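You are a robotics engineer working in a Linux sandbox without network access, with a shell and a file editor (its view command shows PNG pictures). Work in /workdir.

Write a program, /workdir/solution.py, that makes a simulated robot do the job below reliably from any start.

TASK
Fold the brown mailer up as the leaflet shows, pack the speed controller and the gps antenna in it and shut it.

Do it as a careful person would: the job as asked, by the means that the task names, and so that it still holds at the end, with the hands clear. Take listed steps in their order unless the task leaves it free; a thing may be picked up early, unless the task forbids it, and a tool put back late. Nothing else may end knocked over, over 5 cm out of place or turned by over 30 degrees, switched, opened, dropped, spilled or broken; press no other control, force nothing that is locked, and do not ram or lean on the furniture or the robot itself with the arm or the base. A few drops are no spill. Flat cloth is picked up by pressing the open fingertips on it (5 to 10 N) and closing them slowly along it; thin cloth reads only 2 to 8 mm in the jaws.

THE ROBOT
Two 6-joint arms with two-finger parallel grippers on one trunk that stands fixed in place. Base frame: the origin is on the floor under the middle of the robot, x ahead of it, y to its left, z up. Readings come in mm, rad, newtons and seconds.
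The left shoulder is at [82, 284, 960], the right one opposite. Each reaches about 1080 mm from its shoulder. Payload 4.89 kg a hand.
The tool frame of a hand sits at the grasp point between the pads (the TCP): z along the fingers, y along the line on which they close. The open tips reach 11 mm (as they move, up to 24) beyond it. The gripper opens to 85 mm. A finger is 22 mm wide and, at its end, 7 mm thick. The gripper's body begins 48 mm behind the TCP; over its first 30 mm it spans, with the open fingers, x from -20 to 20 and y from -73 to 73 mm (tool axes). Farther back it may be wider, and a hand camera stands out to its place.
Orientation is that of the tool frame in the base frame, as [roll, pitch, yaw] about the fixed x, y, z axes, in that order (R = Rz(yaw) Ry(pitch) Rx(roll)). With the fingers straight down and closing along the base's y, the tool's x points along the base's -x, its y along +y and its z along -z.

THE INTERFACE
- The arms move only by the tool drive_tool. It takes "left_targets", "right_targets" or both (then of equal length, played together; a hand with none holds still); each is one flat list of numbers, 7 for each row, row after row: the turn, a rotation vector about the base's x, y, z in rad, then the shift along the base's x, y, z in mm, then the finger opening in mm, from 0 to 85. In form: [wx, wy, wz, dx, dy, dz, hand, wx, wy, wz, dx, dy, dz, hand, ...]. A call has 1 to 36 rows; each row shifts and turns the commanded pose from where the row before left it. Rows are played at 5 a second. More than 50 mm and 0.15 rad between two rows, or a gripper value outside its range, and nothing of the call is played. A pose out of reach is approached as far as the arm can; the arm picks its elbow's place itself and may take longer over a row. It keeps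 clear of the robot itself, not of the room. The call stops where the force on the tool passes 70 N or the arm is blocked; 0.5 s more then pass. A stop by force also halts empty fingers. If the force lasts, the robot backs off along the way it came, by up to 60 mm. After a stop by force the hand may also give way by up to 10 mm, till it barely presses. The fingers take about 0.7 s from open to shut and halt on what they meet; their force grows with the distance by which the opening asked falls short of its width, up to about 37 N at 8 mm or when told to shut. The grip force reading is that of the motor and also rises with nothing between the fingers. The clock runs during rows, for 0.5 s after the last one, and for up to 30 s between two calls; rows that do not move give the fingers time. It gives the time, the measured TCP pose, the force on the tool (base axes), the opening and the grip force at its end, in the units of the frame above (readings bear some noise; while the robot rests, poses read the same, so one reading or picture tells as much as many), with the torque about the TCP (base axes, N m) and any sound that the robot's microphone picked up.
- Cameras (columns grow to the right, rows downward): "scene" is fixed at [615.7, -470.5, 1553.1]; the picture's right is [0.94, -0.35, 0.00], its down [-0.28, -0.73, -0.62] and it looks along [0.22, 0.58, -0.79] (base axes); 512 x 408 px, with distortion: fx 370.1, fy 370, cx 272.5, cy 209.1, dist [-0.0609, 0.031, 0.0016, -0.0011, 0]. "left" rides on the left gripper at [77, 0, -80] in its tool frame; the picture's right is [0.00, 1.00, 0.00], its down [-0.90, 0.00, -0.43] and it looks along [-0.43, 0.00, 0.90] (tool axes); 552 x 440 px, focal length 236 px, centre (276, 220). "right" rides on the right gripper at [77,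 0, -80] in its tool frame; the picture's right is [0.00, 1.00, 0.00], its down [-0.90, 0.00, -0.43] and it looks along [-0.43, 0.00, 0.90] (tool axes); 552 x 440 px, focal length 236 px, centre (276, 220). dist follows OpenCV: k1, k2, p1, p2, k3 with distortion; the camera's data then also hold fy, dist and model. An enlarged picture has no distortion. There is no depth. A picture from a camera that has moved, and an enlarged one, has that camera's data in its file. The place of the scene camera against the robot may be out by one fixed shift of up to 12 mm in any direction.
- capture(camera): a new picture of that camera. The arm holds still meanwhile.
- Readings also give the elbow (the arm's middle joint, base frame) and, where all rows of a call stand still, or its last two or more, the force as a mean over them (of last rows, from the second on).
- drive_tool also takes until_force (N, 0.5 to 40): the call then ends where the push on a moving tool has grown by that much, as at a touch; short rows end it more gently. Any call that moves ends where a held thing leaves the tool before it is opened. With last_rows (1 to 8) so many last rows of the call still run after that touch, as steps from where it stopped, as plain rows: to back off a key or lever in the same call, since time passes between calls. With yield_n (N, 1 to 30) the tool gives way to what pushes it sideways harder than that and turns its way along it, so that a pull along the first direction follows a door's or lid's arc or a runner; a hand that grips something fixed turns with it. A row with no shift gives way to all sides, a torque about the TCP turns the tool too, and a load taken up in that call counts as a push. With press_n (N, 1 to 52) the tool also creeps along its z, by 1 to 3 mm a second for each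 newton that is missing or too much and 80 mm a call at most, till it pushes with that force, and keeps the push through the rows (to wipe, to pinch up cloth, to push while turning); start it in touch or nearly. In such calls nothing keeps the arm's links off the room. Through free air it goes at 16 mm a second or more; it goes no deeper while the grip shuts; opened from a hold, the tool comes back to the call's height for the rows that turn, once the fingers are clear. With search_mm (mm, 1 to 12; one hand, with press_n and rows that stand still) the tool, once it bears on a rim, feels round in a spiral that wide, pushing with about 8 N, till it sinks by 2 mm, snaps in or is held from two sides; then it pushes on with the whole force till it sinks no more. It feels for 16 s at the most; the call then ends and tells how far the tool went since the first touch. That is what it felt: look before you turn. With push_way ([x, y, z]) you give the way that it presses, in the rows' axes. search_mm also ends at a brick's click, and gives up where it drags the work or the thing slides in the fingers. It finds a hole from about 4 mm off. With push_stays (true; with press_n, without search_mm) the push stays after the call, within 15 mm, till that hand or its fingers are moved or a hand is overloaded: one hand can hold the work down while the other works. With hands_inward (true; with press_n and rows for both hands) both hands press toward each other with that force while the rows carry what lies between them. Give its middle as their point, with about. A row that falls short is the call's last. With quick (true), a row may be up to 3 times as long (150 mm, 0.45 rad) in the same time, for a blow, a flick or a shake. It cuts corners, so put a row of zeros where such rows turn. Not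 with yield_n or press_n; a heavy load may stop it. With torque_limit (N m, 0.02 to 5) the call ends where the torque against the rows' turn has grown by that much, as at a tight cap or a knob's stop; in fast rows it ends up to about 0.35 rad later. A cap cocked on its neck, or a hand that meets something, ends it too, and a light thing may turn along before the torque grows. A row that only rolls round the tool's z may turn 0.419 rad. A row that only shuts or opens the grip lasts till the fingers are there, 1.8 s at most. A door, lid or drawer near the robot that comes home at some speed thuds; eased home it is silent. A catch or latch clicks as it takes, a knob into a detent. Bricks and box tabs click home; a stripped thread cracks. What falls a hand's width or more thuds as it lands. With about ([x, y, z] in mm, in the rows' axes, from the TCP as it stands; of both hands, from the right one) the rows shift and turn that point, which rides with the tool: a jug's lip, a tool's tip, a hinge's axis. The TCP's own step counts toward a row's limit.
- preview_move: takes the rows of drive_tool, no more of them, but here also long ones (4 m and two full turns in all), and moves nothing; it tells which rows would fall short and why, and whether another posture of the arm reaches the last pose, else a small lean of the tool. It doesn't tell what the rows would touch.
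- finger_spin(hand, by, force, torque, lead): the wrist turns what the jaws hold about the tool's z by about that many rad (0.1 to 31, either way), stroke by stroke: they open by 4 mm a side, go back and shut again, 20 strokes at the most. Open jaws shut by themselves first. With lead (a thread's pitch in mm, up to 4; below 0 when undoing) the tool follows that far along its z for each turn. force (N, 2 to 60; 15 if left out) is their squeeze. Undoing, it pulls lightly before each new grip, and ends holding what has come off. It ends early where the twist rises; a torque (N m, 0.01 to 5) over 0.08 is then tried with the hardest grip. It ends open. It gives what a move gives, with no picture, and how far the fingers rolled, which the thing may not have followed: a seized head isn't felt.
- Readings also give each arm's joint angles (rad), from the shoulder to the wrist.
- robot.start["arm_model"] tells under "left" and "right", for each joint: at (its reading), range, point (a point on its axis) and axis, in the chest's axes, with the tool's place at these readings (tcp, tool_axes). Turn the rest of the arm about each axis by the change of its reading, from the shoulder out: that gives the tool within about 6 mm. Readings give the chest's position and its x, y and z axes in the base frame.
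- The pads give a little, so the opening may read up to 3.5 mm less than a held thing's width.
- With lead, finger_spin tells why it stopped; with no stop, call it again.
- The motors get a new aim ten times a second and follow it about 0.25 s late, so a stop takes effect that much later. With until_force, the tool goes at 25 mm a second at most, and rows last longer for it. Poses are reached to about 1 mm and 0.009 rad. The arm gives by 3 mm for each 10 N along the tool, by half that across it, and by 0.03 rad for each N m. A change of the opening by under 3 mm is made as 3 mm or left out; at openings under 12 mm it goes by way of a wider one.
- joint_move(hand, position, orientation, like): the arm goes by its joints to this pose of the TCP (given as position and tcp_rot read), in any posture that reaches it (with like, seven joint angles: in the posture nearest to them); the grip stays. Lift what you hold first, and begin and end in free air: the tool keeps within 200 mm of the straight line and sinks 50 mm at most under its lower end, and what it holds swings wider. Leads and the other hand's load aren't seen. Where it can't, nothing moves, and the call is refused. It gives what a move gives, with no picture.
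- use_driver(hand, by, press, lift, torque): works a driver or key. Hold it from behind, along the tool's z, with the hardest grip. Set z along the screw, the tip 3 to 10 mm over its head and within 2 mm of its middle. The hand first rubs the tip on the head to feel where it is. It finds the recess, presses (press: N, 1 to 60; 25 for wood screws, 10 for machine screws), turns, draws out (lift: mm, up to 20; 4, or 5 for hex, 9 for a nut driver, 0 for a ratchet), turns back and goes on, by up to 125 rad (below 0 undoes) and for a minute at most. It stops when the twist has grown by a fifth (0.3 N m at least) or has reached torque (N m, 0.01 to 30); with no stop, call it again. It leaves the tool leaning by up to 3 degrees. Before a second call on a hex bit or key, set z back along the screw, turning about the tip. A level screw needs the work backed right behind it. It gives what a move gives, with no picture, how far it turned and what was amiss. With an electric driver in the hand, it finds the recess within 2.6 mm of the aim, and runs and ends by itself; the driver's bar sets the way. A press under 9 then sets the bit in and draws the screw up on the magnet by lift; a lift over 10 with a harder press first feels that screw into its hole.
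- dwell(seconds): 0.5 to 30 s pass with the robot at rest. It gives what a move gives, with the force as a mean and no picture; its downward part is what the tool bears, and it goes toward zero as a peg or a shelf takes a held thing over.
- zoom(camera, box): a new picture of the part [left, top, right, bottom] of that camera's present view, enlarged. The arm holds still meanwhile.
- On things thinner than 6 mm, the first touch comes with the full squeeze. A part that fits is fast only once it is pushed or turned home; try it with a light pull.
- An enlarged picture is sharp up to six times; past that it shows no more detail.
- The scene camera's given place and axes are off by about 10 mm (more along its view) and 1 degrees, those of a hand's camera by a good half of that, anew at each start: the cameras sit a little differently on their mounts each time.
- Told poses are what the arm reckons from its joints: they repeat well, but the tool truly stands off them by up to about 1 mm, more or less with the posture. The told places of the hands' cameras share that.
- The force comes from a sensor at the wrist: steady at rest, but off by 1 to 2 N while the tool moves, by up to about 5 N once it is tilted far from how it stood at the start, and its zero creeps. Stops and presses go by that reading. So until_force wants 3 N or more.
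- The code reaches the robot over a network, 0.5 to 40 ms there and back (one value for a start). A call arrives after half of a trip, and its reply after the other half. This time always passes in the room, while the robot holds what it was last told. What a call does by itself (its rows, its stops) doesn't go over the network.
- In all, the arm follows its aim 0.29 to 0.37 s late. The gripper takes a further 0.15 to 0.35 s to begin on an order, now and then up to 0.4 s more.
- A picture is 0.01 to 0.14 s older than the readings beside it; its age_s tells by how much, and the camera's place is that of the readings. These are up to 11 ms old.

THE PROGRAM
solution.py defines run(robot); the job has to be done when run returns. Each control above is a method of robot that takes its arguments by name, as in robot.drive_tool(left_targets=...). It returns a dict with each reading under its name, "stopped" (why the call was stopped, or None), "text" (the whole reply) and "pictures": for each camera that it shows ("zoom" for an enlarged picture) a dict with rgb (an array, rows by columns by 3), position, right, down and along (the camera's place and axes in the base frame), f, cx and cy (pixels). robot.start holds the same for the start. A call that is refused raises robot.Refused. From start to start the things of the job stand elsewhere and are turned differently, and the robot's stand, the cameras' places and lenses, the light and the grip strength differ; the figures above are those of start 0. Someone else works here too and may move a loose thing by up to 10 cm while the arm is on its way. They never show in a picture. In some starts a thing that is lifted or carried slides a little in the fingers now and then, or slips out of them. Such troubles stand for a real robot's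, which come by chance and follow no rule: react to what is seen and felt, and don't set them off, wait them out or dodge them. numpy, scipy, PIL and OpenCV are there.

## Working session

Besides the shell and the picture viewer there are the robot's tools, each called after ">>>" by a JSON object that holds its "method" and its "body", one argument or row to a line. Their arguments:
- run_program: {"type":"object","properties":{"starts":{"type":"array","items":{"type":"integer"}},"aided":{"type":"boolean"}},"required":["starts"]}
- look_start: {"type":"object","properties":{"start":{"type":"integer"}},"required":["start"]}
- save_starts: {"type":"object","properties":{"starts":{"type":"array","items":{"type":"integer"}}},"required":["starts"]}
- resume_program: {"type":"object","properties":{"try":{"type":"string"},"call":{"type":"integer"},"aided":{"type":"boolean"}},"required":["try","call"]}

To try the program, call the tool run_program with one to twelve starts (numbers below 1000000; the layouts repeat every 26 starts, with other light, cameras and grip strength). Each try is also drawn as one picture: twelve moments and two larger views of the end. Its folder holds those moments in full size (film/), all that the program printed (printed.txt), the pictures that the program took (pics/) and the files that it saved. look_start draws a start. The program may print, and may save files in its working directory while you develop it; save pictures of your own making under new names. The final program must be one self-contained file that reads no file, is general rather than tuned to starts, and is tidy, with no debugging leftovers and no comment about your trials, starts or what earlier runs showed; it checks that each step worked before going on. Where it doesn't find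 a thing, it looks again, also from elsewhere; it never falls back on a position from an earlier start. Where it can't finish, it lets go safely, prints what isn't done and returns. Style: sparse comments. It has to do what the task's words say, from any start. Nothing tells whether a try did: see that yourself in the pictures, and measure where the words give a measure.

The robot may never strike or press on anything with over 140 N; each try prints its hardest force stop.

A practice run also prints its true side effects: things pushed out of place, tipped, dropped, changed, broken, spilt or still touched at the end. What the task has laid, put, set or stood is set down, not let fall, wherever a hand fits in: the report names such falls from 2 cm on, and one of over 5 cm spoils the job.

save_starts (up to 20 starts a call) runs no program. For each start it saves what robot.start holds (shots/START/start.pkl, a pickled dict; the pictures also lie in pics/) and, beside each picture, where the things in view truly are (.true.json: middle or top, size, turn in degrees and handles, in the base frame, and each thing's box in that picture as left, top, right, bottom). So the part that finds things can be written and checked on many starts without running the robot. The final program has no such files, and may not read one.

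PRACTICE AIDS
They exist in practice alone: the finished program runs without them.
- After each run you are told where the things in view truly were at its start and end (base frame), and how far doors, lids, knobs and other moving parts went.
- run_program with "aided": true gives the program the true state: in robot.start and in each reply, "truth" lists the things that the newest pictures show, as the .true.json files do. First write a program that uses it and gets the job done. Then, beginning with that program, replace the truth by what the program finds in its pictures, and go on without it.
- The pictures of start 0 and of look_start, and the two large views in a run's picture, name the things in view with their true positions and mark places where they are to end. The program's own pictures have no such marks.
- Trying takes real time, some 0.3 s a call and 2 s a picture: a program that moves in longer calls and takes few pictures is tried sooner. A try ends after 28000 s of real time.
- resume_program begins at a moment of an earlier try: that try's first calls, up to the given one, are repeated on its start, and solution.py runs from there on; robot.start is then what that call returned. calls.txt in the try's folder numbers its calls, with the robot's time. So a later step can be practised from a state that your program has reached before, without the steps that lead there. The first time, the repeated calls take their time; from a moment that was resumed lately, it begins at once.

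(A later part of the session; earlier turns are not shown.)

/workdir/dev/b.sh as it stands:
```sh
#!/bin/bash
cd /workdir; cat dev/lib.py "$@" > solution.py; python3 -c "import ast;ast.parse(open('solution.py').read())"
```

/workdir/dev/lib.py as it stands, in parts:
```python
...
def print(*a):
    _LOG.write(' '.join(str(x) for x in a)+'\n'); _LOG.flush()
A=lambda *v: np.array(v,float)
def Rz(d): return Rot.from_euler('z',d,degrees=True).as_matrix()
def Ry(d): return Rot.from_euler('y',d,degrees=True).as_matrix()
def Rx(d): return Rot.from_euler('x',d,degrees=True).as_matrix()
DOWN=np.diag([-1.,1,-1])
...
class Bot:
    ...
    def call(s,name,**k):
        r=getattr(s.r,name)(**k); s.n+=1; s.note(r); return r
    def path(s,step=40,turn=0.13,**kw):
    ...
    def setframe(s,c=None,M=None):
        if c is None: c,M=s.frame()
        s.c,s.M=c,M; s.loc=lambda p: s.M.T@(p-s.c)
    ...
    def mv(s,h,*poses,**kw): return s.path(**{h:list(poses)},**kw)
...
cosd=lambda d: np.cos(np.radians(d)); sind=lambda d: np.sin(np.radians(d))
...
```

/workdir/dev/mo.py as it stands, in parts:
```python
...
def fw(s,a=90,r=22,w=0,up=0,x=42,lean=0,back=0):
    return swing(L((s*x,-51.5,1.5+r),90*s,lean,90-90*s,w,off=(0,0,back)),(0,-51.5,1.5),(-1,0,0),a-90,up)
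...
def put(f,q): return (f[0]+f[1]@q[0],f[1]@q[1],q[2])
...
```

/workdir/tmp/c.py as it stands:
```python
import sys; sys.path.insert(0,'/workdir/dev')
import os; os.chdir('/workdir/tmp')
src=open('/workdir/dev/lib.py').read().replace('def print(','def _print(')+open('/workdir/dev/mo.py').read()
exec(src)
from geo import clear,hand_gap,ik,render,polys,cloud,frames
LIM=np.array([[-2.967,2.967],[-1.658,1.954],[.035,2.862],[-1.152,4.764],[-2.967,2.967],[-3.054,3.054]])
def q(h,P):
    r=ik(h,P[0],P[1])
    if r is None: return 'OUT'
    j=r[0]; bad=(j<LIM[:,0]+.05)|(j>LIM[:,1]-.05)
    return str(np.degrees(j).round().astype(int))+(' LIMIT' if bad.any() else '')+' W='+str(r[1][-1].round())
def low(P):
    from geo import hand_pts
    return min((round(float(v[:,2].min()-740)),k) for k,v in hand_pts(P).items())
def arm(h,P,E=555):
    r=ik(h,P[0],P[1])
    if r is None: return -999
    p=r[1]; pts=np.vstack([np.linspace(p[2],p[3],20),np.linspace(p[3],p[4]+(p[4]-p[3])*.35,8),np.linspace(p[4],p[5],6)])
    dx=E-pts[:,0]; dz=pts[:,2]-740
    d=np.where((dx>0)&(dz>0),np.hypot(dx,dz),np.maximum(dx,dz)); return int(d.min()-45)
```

>>> {"method": "run_program", "body": {
  "starts": [21,5],
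  "aided": true
}}

```text
start 21: the program ran to its end; ended at 58 s after 45 calls; force stops 0; side effects: none; picture: runs/032_start21/film.png
truly, at the start (base frame, mm): brown mailer middle [763.0, -111.0, 741.0], turned -99.0 degrees; speed controller middle [878.0, 175.0, 748.0], turned -142.0 degrees; brown mailer inside top [767.0, -112.0, 743.0], turned -99.0 degrees; gps antenna middle [714.0, -391.0, 748.0], turned 34.0 degrees
truly, at the end (base frame, mm): brown mailer middle [760.0, -119.0, 742.0], turned -86.0 degrees; speed controller middle [878.0, 175.0, 748.0], turned -142.0 degrees; brown mailer inside top [764.0, -119.0, 743.0], turned -86.0 degrees; gps antenna middle [714.0, -391.0, 748.0], turned 34.0 degrees; brown mailer left wall top middle [749.0, 27.0, 742.0], turned to 0.8 degrees (shut 90.0, open 0.0); brown mailer right wall top middle [770.0, -264.0, 742.0], turned to 0.8 degrees (shut 90.0, open 0.0); brown mailer left outer wall middle [751.0, -6.0, 741.0], turned to -0.0 degrees (shut 90.0, open 0.0); brown mailer right outer wall middle [768.0, -232.0, 741.0], turned to -0.0 degrees (shut 90.0, open 0.0); brown mailer left inner wall middle [747.0, 58.0, 742.0], turned to 0.0 degrees (shut 90.0, open 0.0); brown mailer right inner wall middle [773.0, -296.0, 742.0], turned to -0.0 degrees (shut 90.0, open 0.0); brown mailer left front ear middle [673.0, -23.0, 742.0], turned to 0.1 degrees (shut 90.0, open 0.0); brown mailer right back ear middle [847.0, -215.0, 742.0], turned to 0.2 degrees (shut 90.0, open 0.0); brown mailer left back ear middle [831.0, -11.0, 742.0], turned to 0.1 degrees (shut 90.0, open 0.0); brown mailer right front ear middle [688.0, -227.0, 742.0], turned to 0.1 degrees (shut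 90.0, open 0.0); brown mailer front wall middle [679.0, -125.0, 742.0], turned to 0.2 degrees (shut 90.0, open 0.0); brown mailer right lid wing middle [927.0, -200.0, 742.0], turned to 0.0 degrees (shut 90.0, open 0.0)
truly, parts that move: brown mailer right inner wall turns from 90 (shut) to 0 (open) degrees: -0 at the start, -0 to -0 on the way, -0 at the end; brown mailer right front ear turns from 90 (shut) to 0 (open) degrees: -0 at the start, -0 to 0.1 on the way, 0.1 at the end; brown mailer right wall top turns from 90 (shut) to 0 (open) degrees: -0 at the start, -0 to 1.3 on the way, 0.8 at the end; brown mailer right outer wall turns from 90 (shut) to 0 (open) degrees: -0 at the start, -0.1 to -0 on the way, -0 at the end; brown mailer front wall turns from 90 (shut) to 0 (open) degrees: 0 at the start, 0 to 0.2 on the way, 0.2 at the end; brown mailer right back ear turns from 90 (shut) to 0 (open) degrees: 0 at the start, 0 to 0.2 on the way, 0.2 at the end; brown mailer left outer wall turns from 90 (shut) to 0 (open) degrees: -0 at the start, -0.1 to -0 on the way, -0 at the end; brown mailer left wall top turns from 90 (shut) to 0 (open) degrees: -0 at the start, -0 to 1.3 on the way, 0.8 at the end

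start 5: the program ran to its end; ended at 57 s after 45 calls; force stops 0; side effects: none; picture: runs/032_start5/film.png
truly, at the start (base frame, mm): brown mailer middle [751.0, -48.0, 741.0], turned -124.0 degrees; speed controller middle [793.0, 317.0, 748.0], turned -54.0 degrees; brown mailer inside top [754.0, -50.0, 743.0], turned -124.0 degrees; gps antenna middle [784.0, -269.0, 748.0], turned 128.0 degrees; brown mailer right inner wall middle [651.0, -195.0, 741.0], turned to -0.0 degrees (shut 90.0, open 0.0); brown mailer right wall top middle [669.0, -169.0, 741.0], turned to -0.0 degrees (shut 90.0, open 0.0); brown mailer right back ear middle [759.0, -177.0, 741.0], turned to 0.0 degrees (shut 90.0, open 0.0); brown mailer right outer wall middle [687.0, -142.0, 741.0], turned to -0.0 degrees (shut 90.0, open 0.0); brown mailer right lid wing middle [831.0, -216.0, 741.0], turned to 0.0 degrees (shut 90.0, open 0.0); brown mailer left front ear middle [742.0, 81.0, 741.0], turned to -0.0 degrees (shut 90.0, open 0.0); brown mailer right front ear middle [627.0, -88.0, 741.0], turned to -0.0 degrees (shut 90.0, open 0.0); brown mailer front wall middle [684.0, -3.0, 741.0], turned to 0.0 degrees (shut 90.0, open 0.0); brown mailer left wall top middle [832.0, 73.0, 741.0], turned to -0.0 degrees (shut 90.0, open 0.0); brown mailer left outer wall middle [814.0, 46.0, 741.0], turned to -0.0 degrees (shut 90.0, open 0.0); brown mailer left inner wall middle [850.0, 99.0, 741.0], turned to -0.0 degrees (shut 90.0, open 0.0); brown mailer back wall middle [818.0, -94.0, 741.0], turned to -0.0 degrees (shut 90.0, open 0.0)
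truly, at the end (base frame, mm): brown mailer middle [757.0, -80.0, 742.0], turned -117.0 degrees; speed controller middle [793.0, 317.0, 748.0], turned -54.0 degrees; brown mailer inside top [761.0, -82.0, 743.0], turned -117.0 degrees; gps antenna middle [783.0, -270.0, 748.0], turned 128.0 degrees; brown mailer right lid wing middle [859.0, -235.0, 742.0], turned to 0.5 degrees (shut 90.0, open 0.0); brown mailer left front ear middle [732.0, 47.0, 742.0], turned to 0.4 degrees (shut 90.0, open 0.0); brown mailer lid middle [901.0, -152.0, 742.0], turned to -0.0 degrees (shut 90.0, open 0.0); brown mailer front wall middle [685.0, -44.0, 742.0], turned to 0.4 degrees (shut 90.0, open 0.0); brown mailer left outer wall middle [808.0, 21.0, 742.0], turned to 0.0 degrees (shut 90.0, open 0.0); brown mailer tuck flap middle [968.0, -186.0, 742.0], turned to 0.4 degrees (shut 90.0, open 0.0); brown mailer left wall top middle [823.0, 50.0, 742.0], turned to 0.3 degrees (shut 90.0, open 0.0); brown mailer right back ear middle [783.0, -207.0, 742.0], turned to 0.4 degrees (shut 90.0, open 0.0); brown mailer back wall middle [830.0, -116.0, 742.0], turned to -0.0 degrees (shut 90.0, open 0.0); brown mailer left inner wall middle [837.0, 79.0, 742.0], turned to -0.0 degrees (shut 90.0, open 0.0); brown mailer left back ear middle [874.0, -24.0, 742.0], turned to 0.7 degrees (shut 90.0, open 0.0); brown mailer left lid wing middle [943.0, -68.0, 742.0], turned to 0.8 degrees (shut 90.0, open 0.0)
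truly, parts that move: brown mailer right inner wall turns from 90 (shut) to 0 (open) degrees: -0 at the start, -0 to -0 on the way, 0 at the end; brown mailer right wall top turns from 90 (shut) to 0 (open) degrees: -0 at the start, -0 to 0.2 on the way, 0.2 at the end; brown mailer right back ear turns from 90 (shut) to 0 (open) degrees: 0 at the start, 0 to 0.4 on the way, 0.4 at the end; brown mailer right outer wall turns from 90 (shut) to 0 (open) degrees: -0 at the start, -0 to 0.1 on the way, 0 at the end; brown mailer right lid wing turns from 90 (shut) to 0 (open) degrees: 0 at the start, 0 to 0.5 on the way, 0.5 at the end; brown mailer left front ear turns from 90 (shut) to 0 (open) degrees: -0 at the start, -0 to 0.4 on the way, 0.4 at the end; brown mailer right front ear turns from 90 (shut) to 0 (open) degrees: -0 at the start, -0 to 0.3 on the way, 0.3 at the end; brown mailer front wall turns from 90 (shut) to 0 (open) degrees: 0 at the start, 0 to 0.4 on the way, 0.4 at the end
```

```bash
cd /workdir && grep -h -E "RES|NOTE" runs/032*/log.txt | cut -c1-200; grep -h -E "press|drag" runs/032_start21/log.txt | cut -c1-220
```

```text
RES 3 5 -30 0 [-23.  -1.   1.]
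RES 10 5 30 0 [27. -1.  0.]
RES 3 30 -30 0 [-21.   0.   1.]
RES 25 10 30 0 [26.  0.  0.]
RES 3 5 0 25 [-10.  -3.  14.]
RES 10 5 0 -25 [  3.  -2. -17.]
RES 3 20 0 25 [-5. -1. 14.]
RES 3 5 -30 0 [-24.   0.   0.]
RES 10 5 30 0 [28. -1.  0.]
RES 3 30 -30 0 [-20.   0.   0.]
RES 25 10 30 0 [28. -1.  0.]
RES 3 5 0 25 [ -5. -17.  14.]
RES 10 5 0 -25 [  2.  -1. -18.]
RES 3 20 0 25 [ -3. -12.  11.]
[6] t=11.3 press | l p=[-109.2   -7.7   28.8] e=[0. 0. 0.] 0.0d F=[-1.1  1.9  3.2] w=0.0/20.6 | r p=[111.4  -4.7  29.1] e=[0. 0. 0.] 0.0d F=[1.1 1.3 2.8] w=0.0/23.1
[7] t=13.3 drag | l p=[-103.9  -37.2   28.9] e=[ 0.1 -0.3  0.1] 0.2d F=[1.3 1.6 2.5] w=0.0/20.9 | r p=[115.3 -34.1  29.3] e=[0.2 0.2 0.2] 0.1d F=[0.4 0.6 1.2] w=0.0/22.9
[12] t=19.2 press | l p=[-109.2   -7.7   28.5] e=[0. 0. 0.] 0.0d F=[-3.2  1.8  9.6] w=0.0/20.3 | r p=[110.1  -4.4  28.4] e=[0. 0. 0.] 0.0d F=[-0.1  0.6  9.8] w=0.0/23.4
[13] t=21.2 drag | l p=[-113.8   21.8   28.6] e=[-0.2  0.8  0. ] 0.2d F=[-5.   2.3  8.5] w=0.0/20.5 | r p=[107.1  23.4  28. ] e=[-1.5 -0.4 -0.4] 0.0d F=[-4.5 -0.1 11.5] w=0.0/23.5
[18] t=26.0 press | l p=[-109.2   -7.    29. ] e=[0. 0. 0.] 0.0d F=[-1.4  1.5  3. ] w=0.0/21.2 | r p=[110.5  -5.3  29.1] e=[0. 0. 0.] 0.0d F=[0.7 1.4 2.9] w=0.0/23.4
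[19] t=27.0 drag | l p=[-104.4  -37.    28.9] e=[ 0.3 -0.4 -0.1] 0.2d F=[1.5 1.9 1.8] w=0.0/20.8 | r p=[115.  -34.1  29.2] e=[ 0.4 -0.2  0.1] 0.1d F=[1.2 0.6 2.2] w=0.0/23.1
[24] t=32.2 press | l p=[-109.    -7.6   28. ] e=[0. 0. 0.] 0.0d F=[-6.9  3.1 25.6] w=0.0/19.3 | r p=[110.   -5.1  27.9] e=[0. 0. 0.] 0.0d F=[-3.5  1.7 23.4] w=0.0/19.5
[25] t=33.6 drag | l p=[-112.8   20.5   28. ] e=[-1.8  0.4 -0.1] 0.3d F=[-11.    2.3  24.4] w=0.0/19.0 | r p=[107.7  23.1  28.2] e=[-1.7 -0.6  0.2] 0.3d F=[-9.4  0.5 24.2] w=0.0/18.8
[30] t=38.4 press | l p=[-109.3   -7.7   29. ] e=[0. 0. 0.] 0.0d F=[-1.4  1.4  3. ] w=0.0/20.7 | r p=[110.3  -5.5  29.1] e=[0. 0. 0.] 0.0d F=[0.5 0.3 2.9] w=0.0/23.6
[31] t=41.2 drag | l p=[-95.7 -52.8  28.8] e=[ 0.1 -0.  -0.2] 0.2d F=[1.3 2.2 2.4] w=0.0/20.7 | r p=[102.7  42.3  29.5] e=[ 0.1 -0.4  0.5] 0.3d F=[0.1 0.5 1.3] w=0.0/23.9
[36] t=46.6 press | l p=[-110.1   -5.3   28.5] e=[0. 0. 0.] 0.0d F=[-2.4  2.2  9.7] w=0.0/21.1 | r p=[108.9  -7.8  28.3] e=[0. 0. 0.] 0.0d F=[-0.5  1.   9.9] w=0.0/23.3
[37] t=49.3 drag | l p=[-103.3   41.7   28.4] e=[-0.6  0.9 -0.1] 0.2d F=[-5.9  3.8 11.1] w=0.0/20.5 | r p=[ 96.7 -51.9  28.4] e=[ 1.1 -0.9  0.1] 0.3d F=[ 3.8 -2.1  8.9] w=0.0/22.5
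[42] t=54.7 press | l p=[-108.9   -7.7   28.9] e=[0. 0. 0.] 0.0d F=[-1.7  1.9  2.9] w=0.0/20.6 | r p=[111.   -4.3  29.3] e=[0. 0. 0.] 0.0d F=[0.4 1.4 2.7] w=0.0/23.3
[43] t=56.3 drag | l p=[-95.1 -53.5  29. ] e=[-0.5  0.1  0.1] 0.3d F=[1.6 1.9 2.8] w=0.0/21.1 | r p=[102.4  42.   29.5] e=[-0.8  0.1  0.2] 0.3d F=[-0.3 -0.3  1.7] w=0.0/23.7
```

```bash
cd /workdir
cd tmp; python3 - <<'E'
exec(open('c.py').read())
for E in (555,600,700):
  for lean in (25,):
    for y in (-250,-150,-50,50):
        f=(A(E+8+51.5,y,740),Rz(-90))
        o=''
        for a,r in ((35,15),(35,100),(25,15)):
            P=put(f,fw(-1,a,r,16,lean=lean)); o+=' | '+q('right',P)
        print(E,lean,y,o)
E
```

```text
555 25 -250  | [ 30  53 127 220 138 115] W=[353. -95. 889.] | [ 36  43 137 214 141 122] W=[283. -95. 937.] | [ 32  62 124 236 142 111] W=[331. -95. 850.]
555 25 -150  | [ 40  52 117 198 143 129] W=[353.   5. 889.] | [ 46  41 126 189 146 137] W=[283.   5. 937.] | [ 42  60 114 214 150 124] W=[331.   5. 850.]
555 25 -50  | [ 48  53 104 177 147 141] W=[353. 105. 889.] | [ 53  43 112 166 148 150] W=[283. 105. 937.] | [ 50  60 102 191 154 137] W=[331. 105. 850.]
555 25 50  | [ 54  57  89 156 148 151] W=[353. 205. 889.] | [ 59  48  95 146 149 160] W=[283. 205. 937.] | [ 55  62  88 167 156 150] W=[331. 205. 850.]
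600 25 -250  | [ 27  54 122 217 136 112] W=[398. -95. 889.] | [ 32  44 132 214 139 117] W=[328. -95. 937.] | [ 29  62 118 234 140 108] W=[376. -95. 850.]
600 25 -150  | [ 37  53 112 198 142 124] W=[398.   5. 889.] | [ 42  43 121 192 144 131] W=[328.   5. 937.] | [ 39  61 109 214 148 119] W=[376.   5. 850.]
600 25 -50  | [ 45  55  99 178 145 135] W=[398. 105. 889.] | [ 50  45 108 170 147 144] W=[328. 105. 937.] | [ 46  62  97 193 152 131] W=[376. 105. 850.]
600 25 50  | [ 51  59  84 159 147 145] W=[398. 205. 889.] | [ 55  50  92 150 148 154] W=[328. 205. 937.] | [ 52  65  83 171 155 143] W=[376. 205. 850.]
700 25 -250  | [ 22  56 108 210 132 107] W=[498. -95. 889.] | [ 26  47 120 210 135 110] W=[428. -95. 937.] | [ 23  63 106 226 135 104] W=[476. -95. 850.]
700 25 -150  | [ 31  58  99 195 138 117] W=[498.   5. 889.] | [ 35  48 110 193 141 122] W=[428.   5. 937.] | [ 33  65  96 211 143 112] W=[476.   5. 850.]
700 25 -50  | [ 39  61  86 178 143 126] W=[498. 105. 889.] | [ 43  51  97 175 145 132] W=[428. 105. 937.] | [ 40  67  84 194 148 121] W=[476. 105. 850.]
700 25 50  | [ 45  66  70 160 145 135] W=[498. 205. 889.] | [ 49  56  81 156 147 142] W=[428. 205. 937.] | [ 46  72  68 175 152 131] W=[476. 205. 850.]
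```

View /workdir/tmp/scenes0.png

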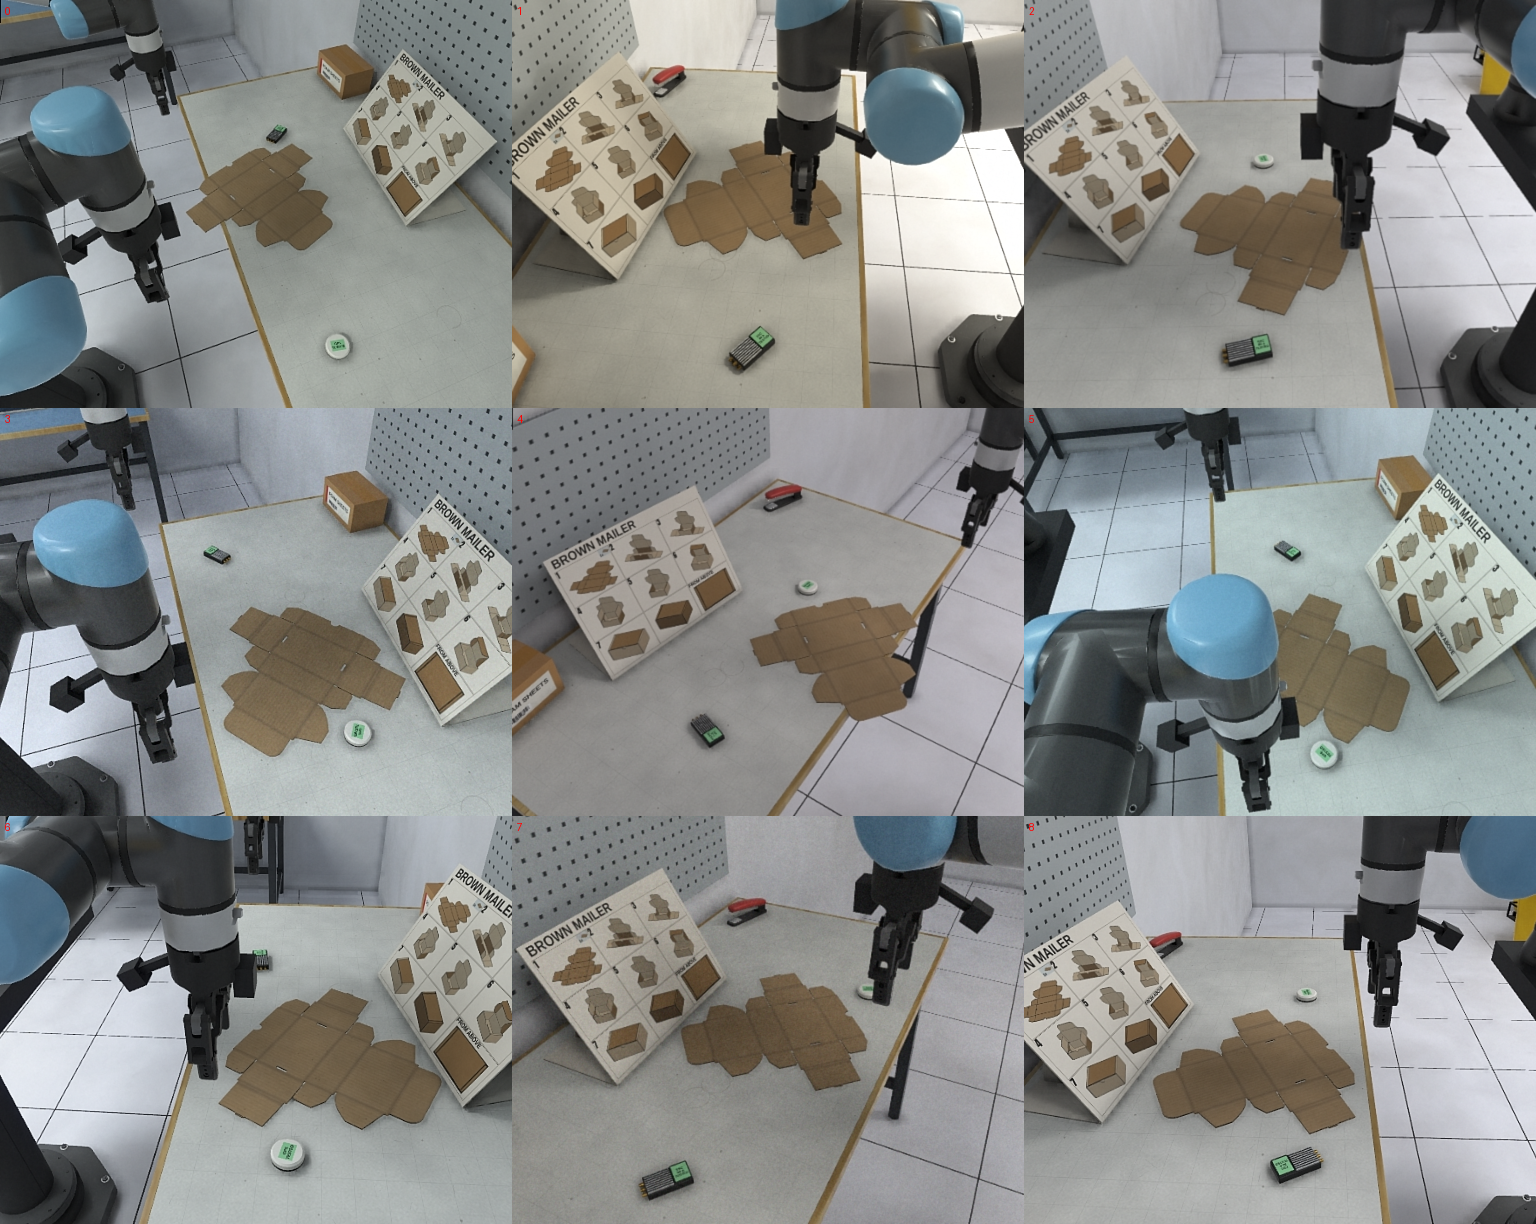

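```bash
cd /workdir && cat > dev/e25.py <<'E'
def aim(target,yaw,dist,pitch=15,lean=0,w=85):
    R=Ry(-pitch)@Rx(lean)@Rz(yaw)@DOWN
    ray=R@A(-sind(17),0,cosd(17))
    return (A(*target)-dist*ray-R@A(77,0,-80),R,w)
def run(robot):
    b=Bot(robot); out=[]
    def cap(h): 
        r=b.call('capture',camera=h); p=dict(r['pictures'][h]); p['hand']=h; p['tcp']=r[h+'_position']; p['rot']=r[h+'_tcp_rot']; p['truth']=r.get('truth'); out.append(p)
    V=lambda s:aim((800,s*290,740),-90*s,370,10)
    b.path(left=[V(1)],right=[V(-1)]); cap('left'); cap('right')
    b.setframe(); c=b.c+b.M@A(0,50,0)
    for h,s in (('left',1),('right',-1)):
        for yaw,d in ((-90,330),(0,260),(80,330)):
            b.mv(h,aim(c,yaw*s,d,20)); cap(h)
        b.mv(h,aim((700,s*330,740),0,370,10),aim((700,s*400,740),-90*s,370,10))
    pickle.dump(out,open('views.pkl','wb'))
E
dev/b.sh dev/mo.py dev/e25.py; cd tmp;  python3 - <<'E'
exec(open('c.py').read()); exec(open('../dev/e25.py').read())
for h,s in (('left',1),('right',-1)):
    P=aim((800,s*290,740),-90*s,370,10); print(P[0],q(h,P))
    for c in ((830,-100,740),(760,20,740),(830,190,740)):
        for yaw,d in ((-90,330),(0,260),(80,330)):
            P=aim(c,yaw*s,d,20); print(h,c,yaw,P[0],q(h,P))
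E
```

```text
[ 752.4  321.2 1009.7] [ -3  24  84 118  89 -93] W=[ 710.  321. 1248.]
left (830, -100, 740) -90 [749.4 -80.5 961.4] [ 30  45  60 123 100 -62] W=[ 667.  -81. 1189.]
left (830, -100, 740) 0 [ 773.2 -100.   898.8] [ 30  53  55 126 100  29] W=[ 690. -100. 1126.]
left (830, -100, 740) 80 [ 746.2 -119.2  960.2] [ 32  49  53 119 101 111] W=[ 663. -119. 1188.]
left (760, 20, 740) -90 [679.4  39.5 961.4] [ 24  28  89 135  98 -68] W=[ 597.   39. 1189.]
left (760, 20, 740) 0 [703.2  20.  898.8] [ 24  36  86 141  98  23] W=[ 620.   20. 1126.]
left (760, 20, 740) 80 [676.2   0.8 960.2] [ 27  31  85 134  99 105] W=[ 593.    1. 1188.]
left (830, 190, 740) -90 [749.4 209.5 961.4] [  7  26  92 138  92 -83] W=[ 667.  209. 1189.]
left (830, 190, 740) 0 [773.2 190.  898.8] [  9  34  90 144  93   8] W=[ 690.  190. 1126.]
left (830, 190, 740) 80 [746.2 170.8 960.2] [ 11  28  90 137  94  90] W=[ 663.  171. 1188.]
[ 752.4 -321.2 1009.7] [ -3  24  84 118  89 -93] W=[ 710. -321. 1248.]
right (830, -100, 740) -90 [ 749.4 -119.5  961.4] [ 15  31  85 135  95 -76] W=[ 667. -119. 1189.]
right (830, -100, 740) 0 [ 773.2 -100.   898.8] [ 16  38  83 140  95  15] W=[ 690. -100. 1126.]
right (830, -100, 740) 80 [746.2 -80.8 960.2] [ 18  33  82 134  96  97] W=[ 663.  -81. 1188.]
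right (760, 20, 740) -90 [679.4   0.5 961.4] [ 27  31  84 133  99 -65] W=[ 597.    1. 1189.]
right (760, 20, 740) 0 [703.2  20.  898.8] [ 27  39  81 138  99  26] W=[ 620.   20. 1126.]
right (760, 20, 740) 80 [676.2  39.2 960.2] [ 30  34  80 131 100 108] W=[ 593.   39. 1188.]
right (830, 190, 740) -90 [749.4 170.5 961.4] [ 35  55  40 113 101 -57] W=[ 667.  171. 1189.]
right (830, 190, 740) 0 [773.2 190.  898.8] [ 35  64  33 114 101  34] W=[ 690.  190. 1126.]
right (830, 190, 740) 80 [746.2 209.2 960.2] [ 37  61  29 107 102 116] W=[ 663.  209. 1188.]
```

>>> {"method": "run_program", "body": {
  "starts": [0,1,3,4,6,10,12,16,18,19,24,25],
  "aided": true
}}

```text
start 0: the program crashed; ended at 3 s after 2 calls; force stops 0; side effects: none; picture: runs/033_start0/film.png
truly, at the start (base frame, mm): brown mailer middle [807.0, 227.0, 741.0], turned -158.0 degrees; speed controller middle [946.0, 401.0, 748.0], turned 38.0 degrees; brown mailer inside top [809.0, 223.0, 743.0], turned -158.0 degrees; gps antenna middle [826.0, -288.0, 748.0], turned -12.0 degrees; brown mailer right front ear middle [682.0, 261.0, 741.0], turned to -0.0 degrees (shut 90.0, open 0.0); brown mailer front wall middle [776.0, 301.0, 741.0], turned to 0.0 degrees (shut 90.0, open 0.0); brown mailer right outer wall middle [703.0, 184.0, 741.0], turned to -0.0 degrees (shut 90.0, open 0.0); brown mailer right wall top middle [672.0, 171.0, 741.0], turned to -0.0 degrees (shut 90.0, open 0.0); brown mailer right inner wall middle [643.0, 159.0, 741.0], turned to -0.0 degrees (shut 90.0, open 0.0); brown mailer left front ear middle [871.0, 339.0, 741.0], turned to -0.0 degrees (shut 90.0, open 0.0); brown mailer right back ear middle [743.0, 114.0, 741.0], turned to 0.0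 degrees (shut 90.0, open 0.0); brown mailer left outer wall middle [912.0, 270.0, 741.0], turned to -0.0 degrees (shut 90.0, open 0.0); brown mailer back wall middle [838.0, 152.0, 741.0], turned to -0.0 degrees (shut 90.0, open 0.0); brown mailer left wall top middle [942.0, 282.0, 741.0], turned to -0.0 degrees (shut 90.0, open 0.0); brown mailer left inner wall middle [972.0, 295.0, 741.0], turned to -0.0 degrees (shut 90.0, open 0.0); brown mailer left back ear middle [932.0, 192.0, 741.0], turned to 0.0 degrees (shut 90.0, open 0.0)
truly, at the end (base frame, mm): brown mailer middle [807.0, 227.0, 741.0], turned -158.0 degrees; speed controller middle [946.0, 401.0, 748.0], turned 38.0 degrees; brown mailer inside top [809.0, 223.0, 743.0], turned -158.0 degrees; gps antenna middle [826.0, -288.0, 748.0], turned -12.0 degrees; brown mailer front wall middle [776.0, 301.0, 741.0], turned to 0.0 degrees (shut 90.0, open 0.0); brown mailer right front ear middle [682.0, 261.0, 741.0], turned to -0.0 degrees (shut 90.0, open 0.0); brown mailer left front ear middle [871.0, 339.0, 741.0], turned to -0.0 degrees (shut 90.0, open 0.0); brown mailer right outer wall middle [703.0, 184.0, 741.0], turned to -0.0 degrees (shut 90.0, open 0.0); brown mailer left outer wall middle [912.0, 270.0, 741.0], turned to -0.0 degrees (shut 90.0, open 0.0); brown mailer right wall top middle [672.0, 171.0, 741.0], turned to -0.0 degrees (shut 90.0, open 0.0); brown mailer back wall middle [838.0, 152.0, 741.0], turned to -0.0 degrees (shut 90.0, open 0.0); brown mailer left wall top middle [942.0, 282.0, 741.0], turned to -0.0 degrees (shut 90.0, open 0.0); brown mailer right inner wall middle [643.0, 159.0, 741.0], turned to -0.0 degrees (shut 90.0, open 0.0); brown mailer right back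 ear middle [743.0, 114.0, 741.0], turned to 0.0 degrees (shut 90.0, open 0.0); brown mailer left inner wall middle [972.0, 295.0, 741.0], turned to -0.0 degrees (shut 90.0, open 0.0); brown mailer left back ear middle [932.0, 192.0, 741.0], turned to 0.0 degrees (shut 90.0, open 0.0)
truly, parts that move: brown mailer right front ear turns from 90 (shut) to 0 (open) degrees: -0 at the start, -0 to -0 on the way, -0 at the end; brown mailer front wall turns from 90 (shut) to 0 (open) degrees: 0 at the start, 0 to 0 on the way, 0 at the end; brown mailer right outer wall turns from 90 (shut) to 0 (open) degrees: -0 at the start, -0 to -0 on the way, -0 at the end; brown mailer right wall top turns from 90 (shut) to 0 (open) degrees: -0 at the start, -0 to -0 on the way, -0 at the end; brown mailer right inner wall turns from 90 (shut) to 0 (open) degrees: -0 at the start, -0 to -0 on the way, -0 at the end; brown mailer left front ear turns from 90 (shut) to 0 (open) degrees: -0 at the start, -0 to -0 on the way, -0 at the end; brown mailer right back ear turns from 90 (shut) to 0 (open) degrees: 0 at the start, 0 to 0 on the way, 0 at the end; brown mailer left outer wall turns from 90 (shut) to 0 (open) degrees: -0 at the start, -0 to -0 on the way, -0 at the end
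Traceback (most recent call last):
  File "solution.py", line 183, in run
    b.path(left=[V(1)],right=[V(-1)]); cap('left'); cap('right')
                                       ~~~^^^^^^^^
  File "solution.py", line 181, in cap
    r=b.call('capture',camera=h); p=dict(r['pictures'][h]); p['hand']=h; p['tcp']=r[h+'_position']; p['rot']=r[h+'_tcp_rot']; p['truth']=r.get('truth'); out.append(p)
                                                                                  ~^^^^^^^^^^^^^^^
KeyError: 'left_position'

start 1: the program crashed; ended at 3 s after 2 calls; force stops 0; side effects: none; picture: runs/033_start1/film.png
truly, at the start (base frame, mm): brown mailer middle [773.0, -46.0, 741.0], turned -58.0 degrees; speed controller middle [778.0, 363.0, 748.0], turned -129.0 degrees; brown mailer inside top [776.0, -44.0, 743.0], turned -58.0 degrees; gps antenna middle [669.0, -384.0, 748.0], turned -72.0 degrees; brown mailer left inner wall middle [679.0, 106.0, 741.0], turned to -0.0 degrees (shut 90.0, open 0.0); brown mailer left wall top middle [696.0, 78.0, 741.0], turned to -0.0 degrees (shut 90.0, open 0.0); brown mailer left back ear middle [787.0, 83.0, 741.0], turned to 0.0 degrees (shut 90.0, open 0.0); brown mailer left outer wall middle [713.0, 50.0, 741.0], turned to -0.0 degrees (shut 90.0, open 0.0); brown mailer left lid wing middle [860.0, 118.0, 741.0], turned to 0.0 degrees (shut 90.0, open 0.0); brown mailer right front ear middle [759.0, -175.0, 741.0], turned to -0.0 degrees (shut 90.0, open 0.0); brown mailer left front ear middle [651.0, 0.0, 741.0], turned to -0.0 degrees (shut 90.0, open 0.0); brown mailer front wall middle [704.0, -88.0, 741.0], turned to 0.0 degrees (shut 90.0, open 0.0); brown mailer back wall middle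 [842.0, -3.0, 741.0], turned to -0.0 degrees (shut 90.0, open 0.0); brown mailer lid middle [909.0, 39.0, 741.0], turned to -0.0 degrees (shut 90.0, open 0.0); brown mailer right wall top middle [849.0, -170.0, 741.0], turned to -0.0 degrees (shut 90.0, open 0.0); brown mailer right inner wall middle [866.0, -197.0, 741.0], turned to -0.0 degrees (shut 90.0, open 0.0)
truly, at the end (base frame, mm): brown mailer middle [773.0, -46.0, 741.0], turned -58.0 degrees; speed controller middle [778.0, 363.0, 748.0], turned -129.0 degrees; brown mailer inside top [776.0, -44.0, 743.0], turned -58.0 degrees; gps antenna middle [669.0, -384.0, 748.0], turned -72.0 degrees; brown mailer right front ear middle [759.0, -175.0, 741.0], turned to -0.0 degrees (shut 90.0, open 0.0); brown mailer right inner wall middle [866.0, -197.0, 741.0], turned to -0.0 degrees (shut 90.0, open 0.0); brown mailer right wall top middle [849.0, -170.0, 741.0], turned to -0.0 degrees (shut 90.0, open 0.0); brown mailer right outer wall middle [832.0, -142.0, 741.0], turned to -0.0 degrees (shut 90.0, open 0.0); brown mailer left inner wall middle [679.0, 106.0, 741.0], turned to -0.0 degrees (shut 90.0, open 0.0); brown mailer left lid wing middle [860.0, 118.0, 741.0], turned to 0.0 degrees (shut 90.0, open 0.0); brown mailer front wall middle [704.0, -88.0, 741.0], turned to 0.0 degrees (shut 90.0, open 0.0); brown mailer left back ear middle [787.0, 83.0, 741.0], turned to 0.0 degrees (shut 90.0, open 0.0); brown mailer left wall top middle [696.0, 78.0, 741.0], turned to -0.0 degrees (shut 90.0, open 0.0); brown mailer right back ear middle [894.0, -91.0, 741.0], turned to 0.0 degrees (shut 90.0, open 0.0); brown mailer left outer wall middle [713.0, 50.0, 741.0], turned to -0.0 degrees (shut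 90.0, open 0.0); brown mailer lid middle [909.0, 39.0, 741.0], turned to -0.0 degrees (shut 90.0, open 0.0)
truly, parts that move: brown mailer left inner wall turns from 90 (shut) to 0 (open) degrees: -0 at the start, -0 to -0 on the way, -0 at the end; brown mailer left wall top turns from 90 (shut) to 0 (open) degrees: -0 at the start, -0 to -0 on the way, -0 at the end; brown mailer left back ear turns from 90 (shut) to 0 (open) degrees: 0 at the start, 0 to 0 on the way, 0 at the end; brown mailer left outer wall turns from 90 (shut) to 0 (open) degrees: -0 at the start, -0 to -0 on the way, -0 at the end; brown mailer left lid wing turns from 90 (shut) to 0 (open) degrees: 0 at the start, 0 to 0 on the way, 0 at the end; brown mailer right front ear turns from 90 (shut) to 0 (open) degrees: -0 at the start, -0 to -0 on the way, -0 at the end; brown mailer left front ear turns from 90 (shut) to 0 (open) degrees: -0 at the start, -0 to -0 on the way, -0 at the end; brown mailer front wall turns from 90 (shut) to 0 (open) degrees: 0 at the start, 0 to 0 on the way, 0 at the end
Traceback (most recent call last):
  File "solution.py", line 183, in run
    b.path(left=[V(1)],right=[V(-1)]); cap('left'); cap('right')
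                                       ~~~^^^^^^^^
  File "solution.py", line 181, in cap
    r=b.call('capture',camera=h); p=dict(r['pictures'][h]); p['hand']=h; p['tcp']=r[h+'_position']; p['rot']=r[h+'_tcp_rot']; p['truth']=r.get('truth'); out.append(p)
                                                                                  ~^^^^^^^^^^^^^^^
KeyError: 'left_position'

start 3: the program crashed; ended at 3 s after 2 calls; force stops 0; side effects: none; picture: runs/033_start3/film.png
truly, at the start (base frame, mm): brown mailer middle [855.0, -100.0, 741.0], turned 129.0 degrees; speed controller middle [726.0, 316.0, 748.0], turned 126.0 degrees; brown mailer inside top [852.0, -103.0, 743.0], turned 129.0 degrees; gps antenna middle [861.0, -317.0, 748.0], turned -125.0 degrees; brown mailer tuck flap middle [672.0, -249.0, 741.0], turned to -0.0 degrees (shut 90.0, open 0.0); brown mailer lid middle [730.0, -201.0, 741.0], turned to -0.0 degrees (shut 90.0, open 0.0); brown mailer right lid wing middle [671.0, -129.0, 741.0], turned to 0.0 degrees (shut 90.0, open 0.0); brown mailer left lid wing middle [789.0, -274.0, 741.0], turned to 0.0 degrees (shut 90.0, open 0.0); brown mailer right inner wall middle [743.0, 38.0, 741.0], turned to -0.0 degrees (shut 90.0, open 0.0); brown mailer back wall middle [792.0, -151.0, 741.0], turned to -0.0 degrees (shut 90.0, open 0.0); brown mailer right wall top middle [763.0, 13.0, 741.0], turned to -0.0 degrees (shut 90.0, open 0.0); brown mailer right back ear middle [729.0, -71.0, 741.0], turned to 0.0 degrees (shut 90.0, open 0.0); brown mailer left back ear middle [858.0, -230.0, 741.0], turned to 0.0 degrees (shut 90.0, open 0.0); brown mailer right outer wall middle [784.0, -13.0, 741.0], turned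 to -0.0 degrees (shut 90.0, open 0.0)
truly, at the end (base frame, mm): brown mailer middle [855.0, -100.0, 741.0], turned 129.0 degrees; speed controller middle [726.0, 316.0, 748.0], turned 126.0 degrees; brown mailer inside top [852.0, -103.0, 743.0], turned 129.0 degrees; gps antenna middle [861.0, -317.0, 748.0], turned -125.0 degrees; brown mailer left lid wing middle [789.0, -274.0, 741.0], turned to 0.0 degrees (shut 90.0, open 0.0); brown mailer tuck flap middle [672.0, -249.0, 741.0], turned to -0.0 degrees (shut 90.0, open 0.0); brown mailer lid middle [730.0, -201.0, 741.0], turned to -0.0 degrees (shut 90.0, open 0.0); brown mailer left back ear middle [858.0, -230.0, 741.0], turned to 0.0 degrees (shut 90.0, open 0.0); brown mailer back wall middle [792.0, -151.0, 741.0], turned to -0.0 degrees (shut 90.0, open 0.0); brown mailer right lid wing middle [671.0, -129.0, 741.0], turned to 0.0 degrees (shut 90.0, open 0.0); brown mailer left outer wall middle [926.0, -188.0, 741.0], turned to -0.0 degrees (shut 90.0, open 0.0); brown mailer left wall top middle [947.0, -214.0, 741.0], turned to -0.0 degrees (shut 90.0, open 0.0); brown mailer left inner wall middle [967.0, -238.0, 741.0], turned to -0.0 degrees (shut 90.0, open 0.0); brown mailer right back ear middle [729.0, -71.0, 741.0], turned to 0.0 degrees (shut 90.0, open 0.0); brown mailer right inner wall middle [743.0, 38.0, 741.0], turned to -0.0 degrees (shut 90.0, open 0.0); brown mailer left front ear middle [981.0, -130.0, 741.0], turned to -0.0 degrees (shut 90.0, open 0.0)
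truly, parts that move: brown mailer tuck flap turns from 90 (shut) to 0 (open) degrees: -0 at the start, -0 to -0 on the way, -0 at the end; brown mailer lid turns from 90 (shut) to 0 (open) degrees: -0 at the start, -0 to -0 on the way, -0 at the end; brown mailer right lid wing turns from 90 (shut) to 0 (open) degrees: 0 at the start, 0 to 0 on the way, 0 at the end; brown mailer left lid wing turns from 90 (shut) to 0 (open) degrees: 0 at the start, 0 to 0 on the way, 0 at the end; brown mailer right inner wall turns from 90 (shut) to 0 (open) degrees: -0 at the start, -0 to -0 on the way, -0 at the end; brown mailer back wall turns from 90 (shut) to 0 (open) degrees: -0 at the start, -0 to -0 on the way, -0 at the end; brown mailer right wall top turns from 90 (shut) to 0 (open) degrees: -0 at the start, -0 to -0 on the way, -0 at the end; brown mailer right back ear turns from 90 (shut) to 0 (open) degrees: 0 at the start, 0 to 0 on the way, 0 at the end
Traceback (most recent call last):
  File "solution.py", line 183, in run
    b.path(left=[V(1)],right=[V(-1)]); cap('left'); cap('right')
                                       ~~~^^^^^^^^
  File "solution.py", line 181, in cap
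    r=b.call('capture',camera=h); p=dict(r['pictures'][h]); p['hand']=h; p['tcp']=r[h+'_position']; p['rot']=r[h+'_tcp_rot']; p['truth']=r.get('truth'); out.append(p)
                                                                                  ~^^^^^^^^^^^^^^^
KeyError: 'left_position'

start 4: the program crashed; ended at 3 s after 2 calls; force stops 0; side effects: none; picture: runs/033_start4/film.png
truly, at the start (base frame, mm): brown mailer middle [823.0, -182.0, 741.0], turned 52.0 degrees; speed controller middle [902.0, 217.0, 748.0], turned 162.0 degrees; brown mailer inside top [820.0, -179.0, 743.0], turned 52.0 degrees; gps antenna middle [968.0, -287.0, 748.0], turned 82.0 degrees; brown mailer left back ear middle [698.0, -214.0, 741.0], turned to 0.0 degrees (shut 90.0, open 0.0); brown mailer left lid wing middle [639.0, -158.0, 741.0], turned to 0.0 degrees (shut 90.0, open 0.0); brown mailer left inner wall middle [715.0, -323.0, 741.0], turned to -0.0 degrees (shut 90.0, open 0.0); brown mailer left wall top middle [734.0, -297.0, 741.0], turned to -0.0 degrees (shut 90.0, open 0.0); brown mailer left outer wall middle [754.0, -271.0, 741.0], turned to -0.0 degrees (shut 90.0, open 0.0); brown mailer lid middle [696.0, -84.0, 741.0], turned to -0.0 degrees (shut 90.0, open 0.0); brown mailer back wall middle [759.0, -132.0, 741.0], turned to -0.0 degrees (shut 90.0, open 0.0); brown mailer left front ear middle [824.0, -312.0, 741.0], turned to -0.0 degrees (shut 90.0, open 0.0); brown mailer tuck flap middle [636.0, -38.0, 741.0], turned to -0.0 degrees (shut 90.0, open 0.0)
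truly, at the end (base frame, mm): brown mailer middle [823.0, -182.0, 741.0], turned 52.0 degrees; speed controller middle [902.0, 217.0, 748.0], turned 162.0 degrees; brown mailer inside top [820.0, -179.0, 743.0], turned 52.0 degrees; gps antenna middle [968.0, -287.0, 748.0], turned 82.0 degrees; brown mailer left wall top middle [734.0, -297.0, 741.0], turned to -0.0 degrees (shut 90.0, open 0.0); brown mailer left inner wall middle [715.0, -323.0, 741.0], turned to -0.0 degrees (shut 90.0, open 0.0); brown mailer left outer wall middle [754.0, -271.0, 741.0], turned to -0.0 degrees (shut 90.0, open 0.0); brown mailer left front ear middle [824.0, -312.0, 741.0], turned to -0.0 degrees (shut 90.0, open 0.0); brown mailer left back ear middle [698.0, -214.0, 741.0], turned to 0.0 degrees (shut 90.0, open 0.0); brown mailer front wall middle [887.0, -231.0, 741.0], turned to 0.0 degrees (shut 90.0, open 0.0); brown mailer back wall middle [759.0, -132.0, 741.0], turned to -0.0 degrees (shut 90.0, open 0.0); brown mailer left lid wing middle [639.0, -158.0, 741.0], turned to 0.0 degrees (shut 90.0, open 0.0); brown mailer lid middle [696.0, -84.0, 741.0], turned to -0.0 degrees (shut 90.0, open 0.0); brown mailer right front ear middle [949.0, -149.0, 741.0], turned to -0.0 degrees (shut 90.0, open 0.0); brown mailer right outer wall middle [892.0, -92.0, 741.0], turned to -0.0 degrees (shut 90.0, open 0.0); brown mailer right back ear middle [823.0, -52.0, 741.0], turned to 0.0 degrees (shut 90.0, open 0.0)
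truly, parts that move: brown mailer left back ear turns from 90 (shut) to 0 (open) degrees: 0 at the start, 0 to 0 on the way, 0 at the end; brown mailer left lid wing turns from 90 (shut) to 0 (open) degrees: 0 at the start, 0 to 0 on the way, 0 at the end; brown mailer left inner wall turns from 90 (shut) to 0 (open) degrees: -0 at the start, -0 to -0 on the way, -0 at the end; brown mailer left wall top turns from 90 (shut) to 0 (open) degrees: -0 at the start, -0 to -0 on the way, -0 at the end; brown mailer left outer wall turns from 90 (shut) to 0 (open) degrees: -0 at the start, -0 to -0 on the way, -0 at the end; brown mailer lid turns from 90 (shut) to 0 (open) degrees: -0 at the start, -0 to -0 on the way, -0 at the end; brown mailer back wall turns from 90 (shut) to 0 (open) degrees: -0 at the start, -0 to -0 on the way, -0 at the end; brown mailer left front ear turns from 90 (shut) to 0 (open) degrees: -0 at the start, -0 to -0 on the way, -0 at the end
Traceback (most recent call last):
  File "solution.py", line 183, in run
    b.path(left=[V(1)],right=[V(-1)]); cap('left'); cap('right')
                                       ~~~^^^^^^^^
  File "solution.py", line 181, in cap
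    r=b.call('capture',camera=h); p=dict(r['pictures'][h]); p['hand']=h; p['tcp']=r[h+'_position']; p['rot']=r[h+'_tcp_rot']; p['truth']=r.get('truth'); out.append(p)
                                                                                  ~^^^^^^^^^^^^^^^
KeyError: 'left_position'

start 6: the program crashed; ended at 3 s after 2 calls; force stops 0; side effects: none; picture: runs/033_start6/film.png
truly, at the start (base frame, mm): brown mailer middle [798.0, -4.0, 741.0], turned -120.0 degrees; speed controller middle [688.0, 303.0, 748.0], turned 98.0 degrees; brown mailer inside top [802.0, -6.0, 743.0], turned -120.0 degrees; gps antenna middle [781.0, -263.0, 748.0], turned 76.0 degrees; brown mailer right inner wall middle [710.0, -159.0, 741.0], turned to -0.0 degrees (shut 90.0, open 0.0); brown mailer right wall top middle [726.0, -131.0, 741.0], turned to -0.0 degrees (shut 90.0, open 0.0); brown mailer right outer wall middle [742.0, -102.0, 741.0], turned to -0.0 degrees (shut 90.0, open 0.0); brown mailer right back ear middle [817.0, -132.0, 741.0], turned to 0.0 degrees (shut 90.0, open 0.0); brown mailer left front ear middle [780.0, 124.0, 741.0], turned to -0.0 degrees (shut 90.0, open 0.0); brown mailer right front ear middle [678.0, -54.0, 741.0], turned to -0.0 degrees (shut 90.0, open 0.0); brown mailer right lid wing middle [892.0, -165.0, 741.0], turned to 0.0 degrees (shut 90.0, open 0.0); brown mailer left inner wall middle [886.0, 150.0, 741.0], turned to -0.0 degrees (shut 90.0, open 0.0); brown mailer left wall top middle [871.0, 123.0, 741.0], turned to -0.0 degrees (shut 90.0, open 0.0); brown mailer front wall middle [728.0, 36.0, 741.0], turned to 0.0 degrees (shut 90.0, open 0.0); brown mailer left outer wall middle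 [854.0, 94.0, 741.0], turned to -0.0 degrees (shut 90.0, open 0.0); brown mailer back wall middle [869.0, -44.0, 741.0], turned to -0.0 degrees (shut 90.0, open 0.0)
truly, at the end (base frame, mm): brown mailer middle [798.0, -4.0, 741.0], turned -120.0 degrees; speed controller middle [688.0, 303.0, 748.0], turned 98.0 degrees; brown mailer inside top [802.0, -6.0, 743.0], turned -120.0 degrees; gps antenna middle [781.0, -263.0, 748.0], turned 76.0 degrees; brown mailer right inner wall middle [710.0, -159.0, 741.0], turned to -0.0 degrees (shut 90.0, open 0.0); brown mailer right wall top middle [726.0, -131.0, 741.0], turned to -0.0 degrees (shut 90.0, open 0.0); brown mailer right back ear middle [817.0, -132.0, 741.0], turned to 0.0 degrees (shut 90.0, open 0.0); brown mailer left front ear middle [780.0, 124.0, 741.0], turned to -0.0 degrees (shut 90.0, open 0.0); brown mailer right lid wing middle [892.0, -165.0, 741.0], turned to 0.0 degrees (shut 90.0, open 0.0); brown mailer left inner wall middle [886.0, 150.0, 741.0], turned to -0.0 degrees (shut 90.0, open 0.0); brown mailer right outer wall middle [742.0, -102.0, 741.0], turned to -0.0 degrees (shut 90.0, open 0.0); brown mailer left wall top middle [871.0, 123.0, 741.0], turned to -0.0 degrees (shut 90.0, open 0.0); brown mailer left outer wall middle [854.0, 94.0, 741.0], turned to -0.0 degrees (shut 90.0, open 0.0); brown mailer right front ear middle [678.0, -54.0, 741.0], turned to -0.0 degrees (shut 90.0, open 0.0); brown mailer front wall middle [728.0, 36.0, 741.0], turned to 0.0 degrees (shut 90.0, open 0.0); brown mailer back wall middle [869.0, -44.0, 741.0], turned to -0.0 degrees (shut 90.0, open 0.0)
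truly, parts that move: brown mailer right inner wall turns from 90 (shut) to 0 (open) degrees: -0 at the start, -0 to -0 on the way, -0 at the end; brown mailer right wall top turns from 90 (shut) to 0 (open) degrees: -0 at the start, -0 to -0 on the way, -0 at the end; brown mailer right outer wall turns from 90 (shut) to 0 (open) degrees: -0 at the start, -0 to -0 on the way, -0 at the end; brown mailer right back ear turns from 90 (shut) to 0 (open) degrees: 0 at the start, 0 to 0 on the way, 0 at the end; brown mailer left front ear turns from 90 (shut) to 0 (open) degrees: -0 at the start, -0 to -0 on the way, -0 at the end; brown mailer right front ear turns from 90 (shut) to 0 (open) degrees: -0 at the start, -0 to -0 on the way, -0 at the end; brown mailer right lid wing turns from 90 (shut) to 0 (open) degrees: 0 at the start, 0 to 0 on the way, 0 at the end; brown mailer left inner wall turns from 90 (shut) to 0 (open) degrees: -0 at the start, -0 to -0 on the way, -0 at the end
Traceback (most recent call last):
  File "solution.py", line 183, in run
    b.path(left=[V(1)],right=[V(-1)]); cap('left'); cap('right')
                                       ~~~^^^^^^^^
  File "solution.py", line 181, in cap
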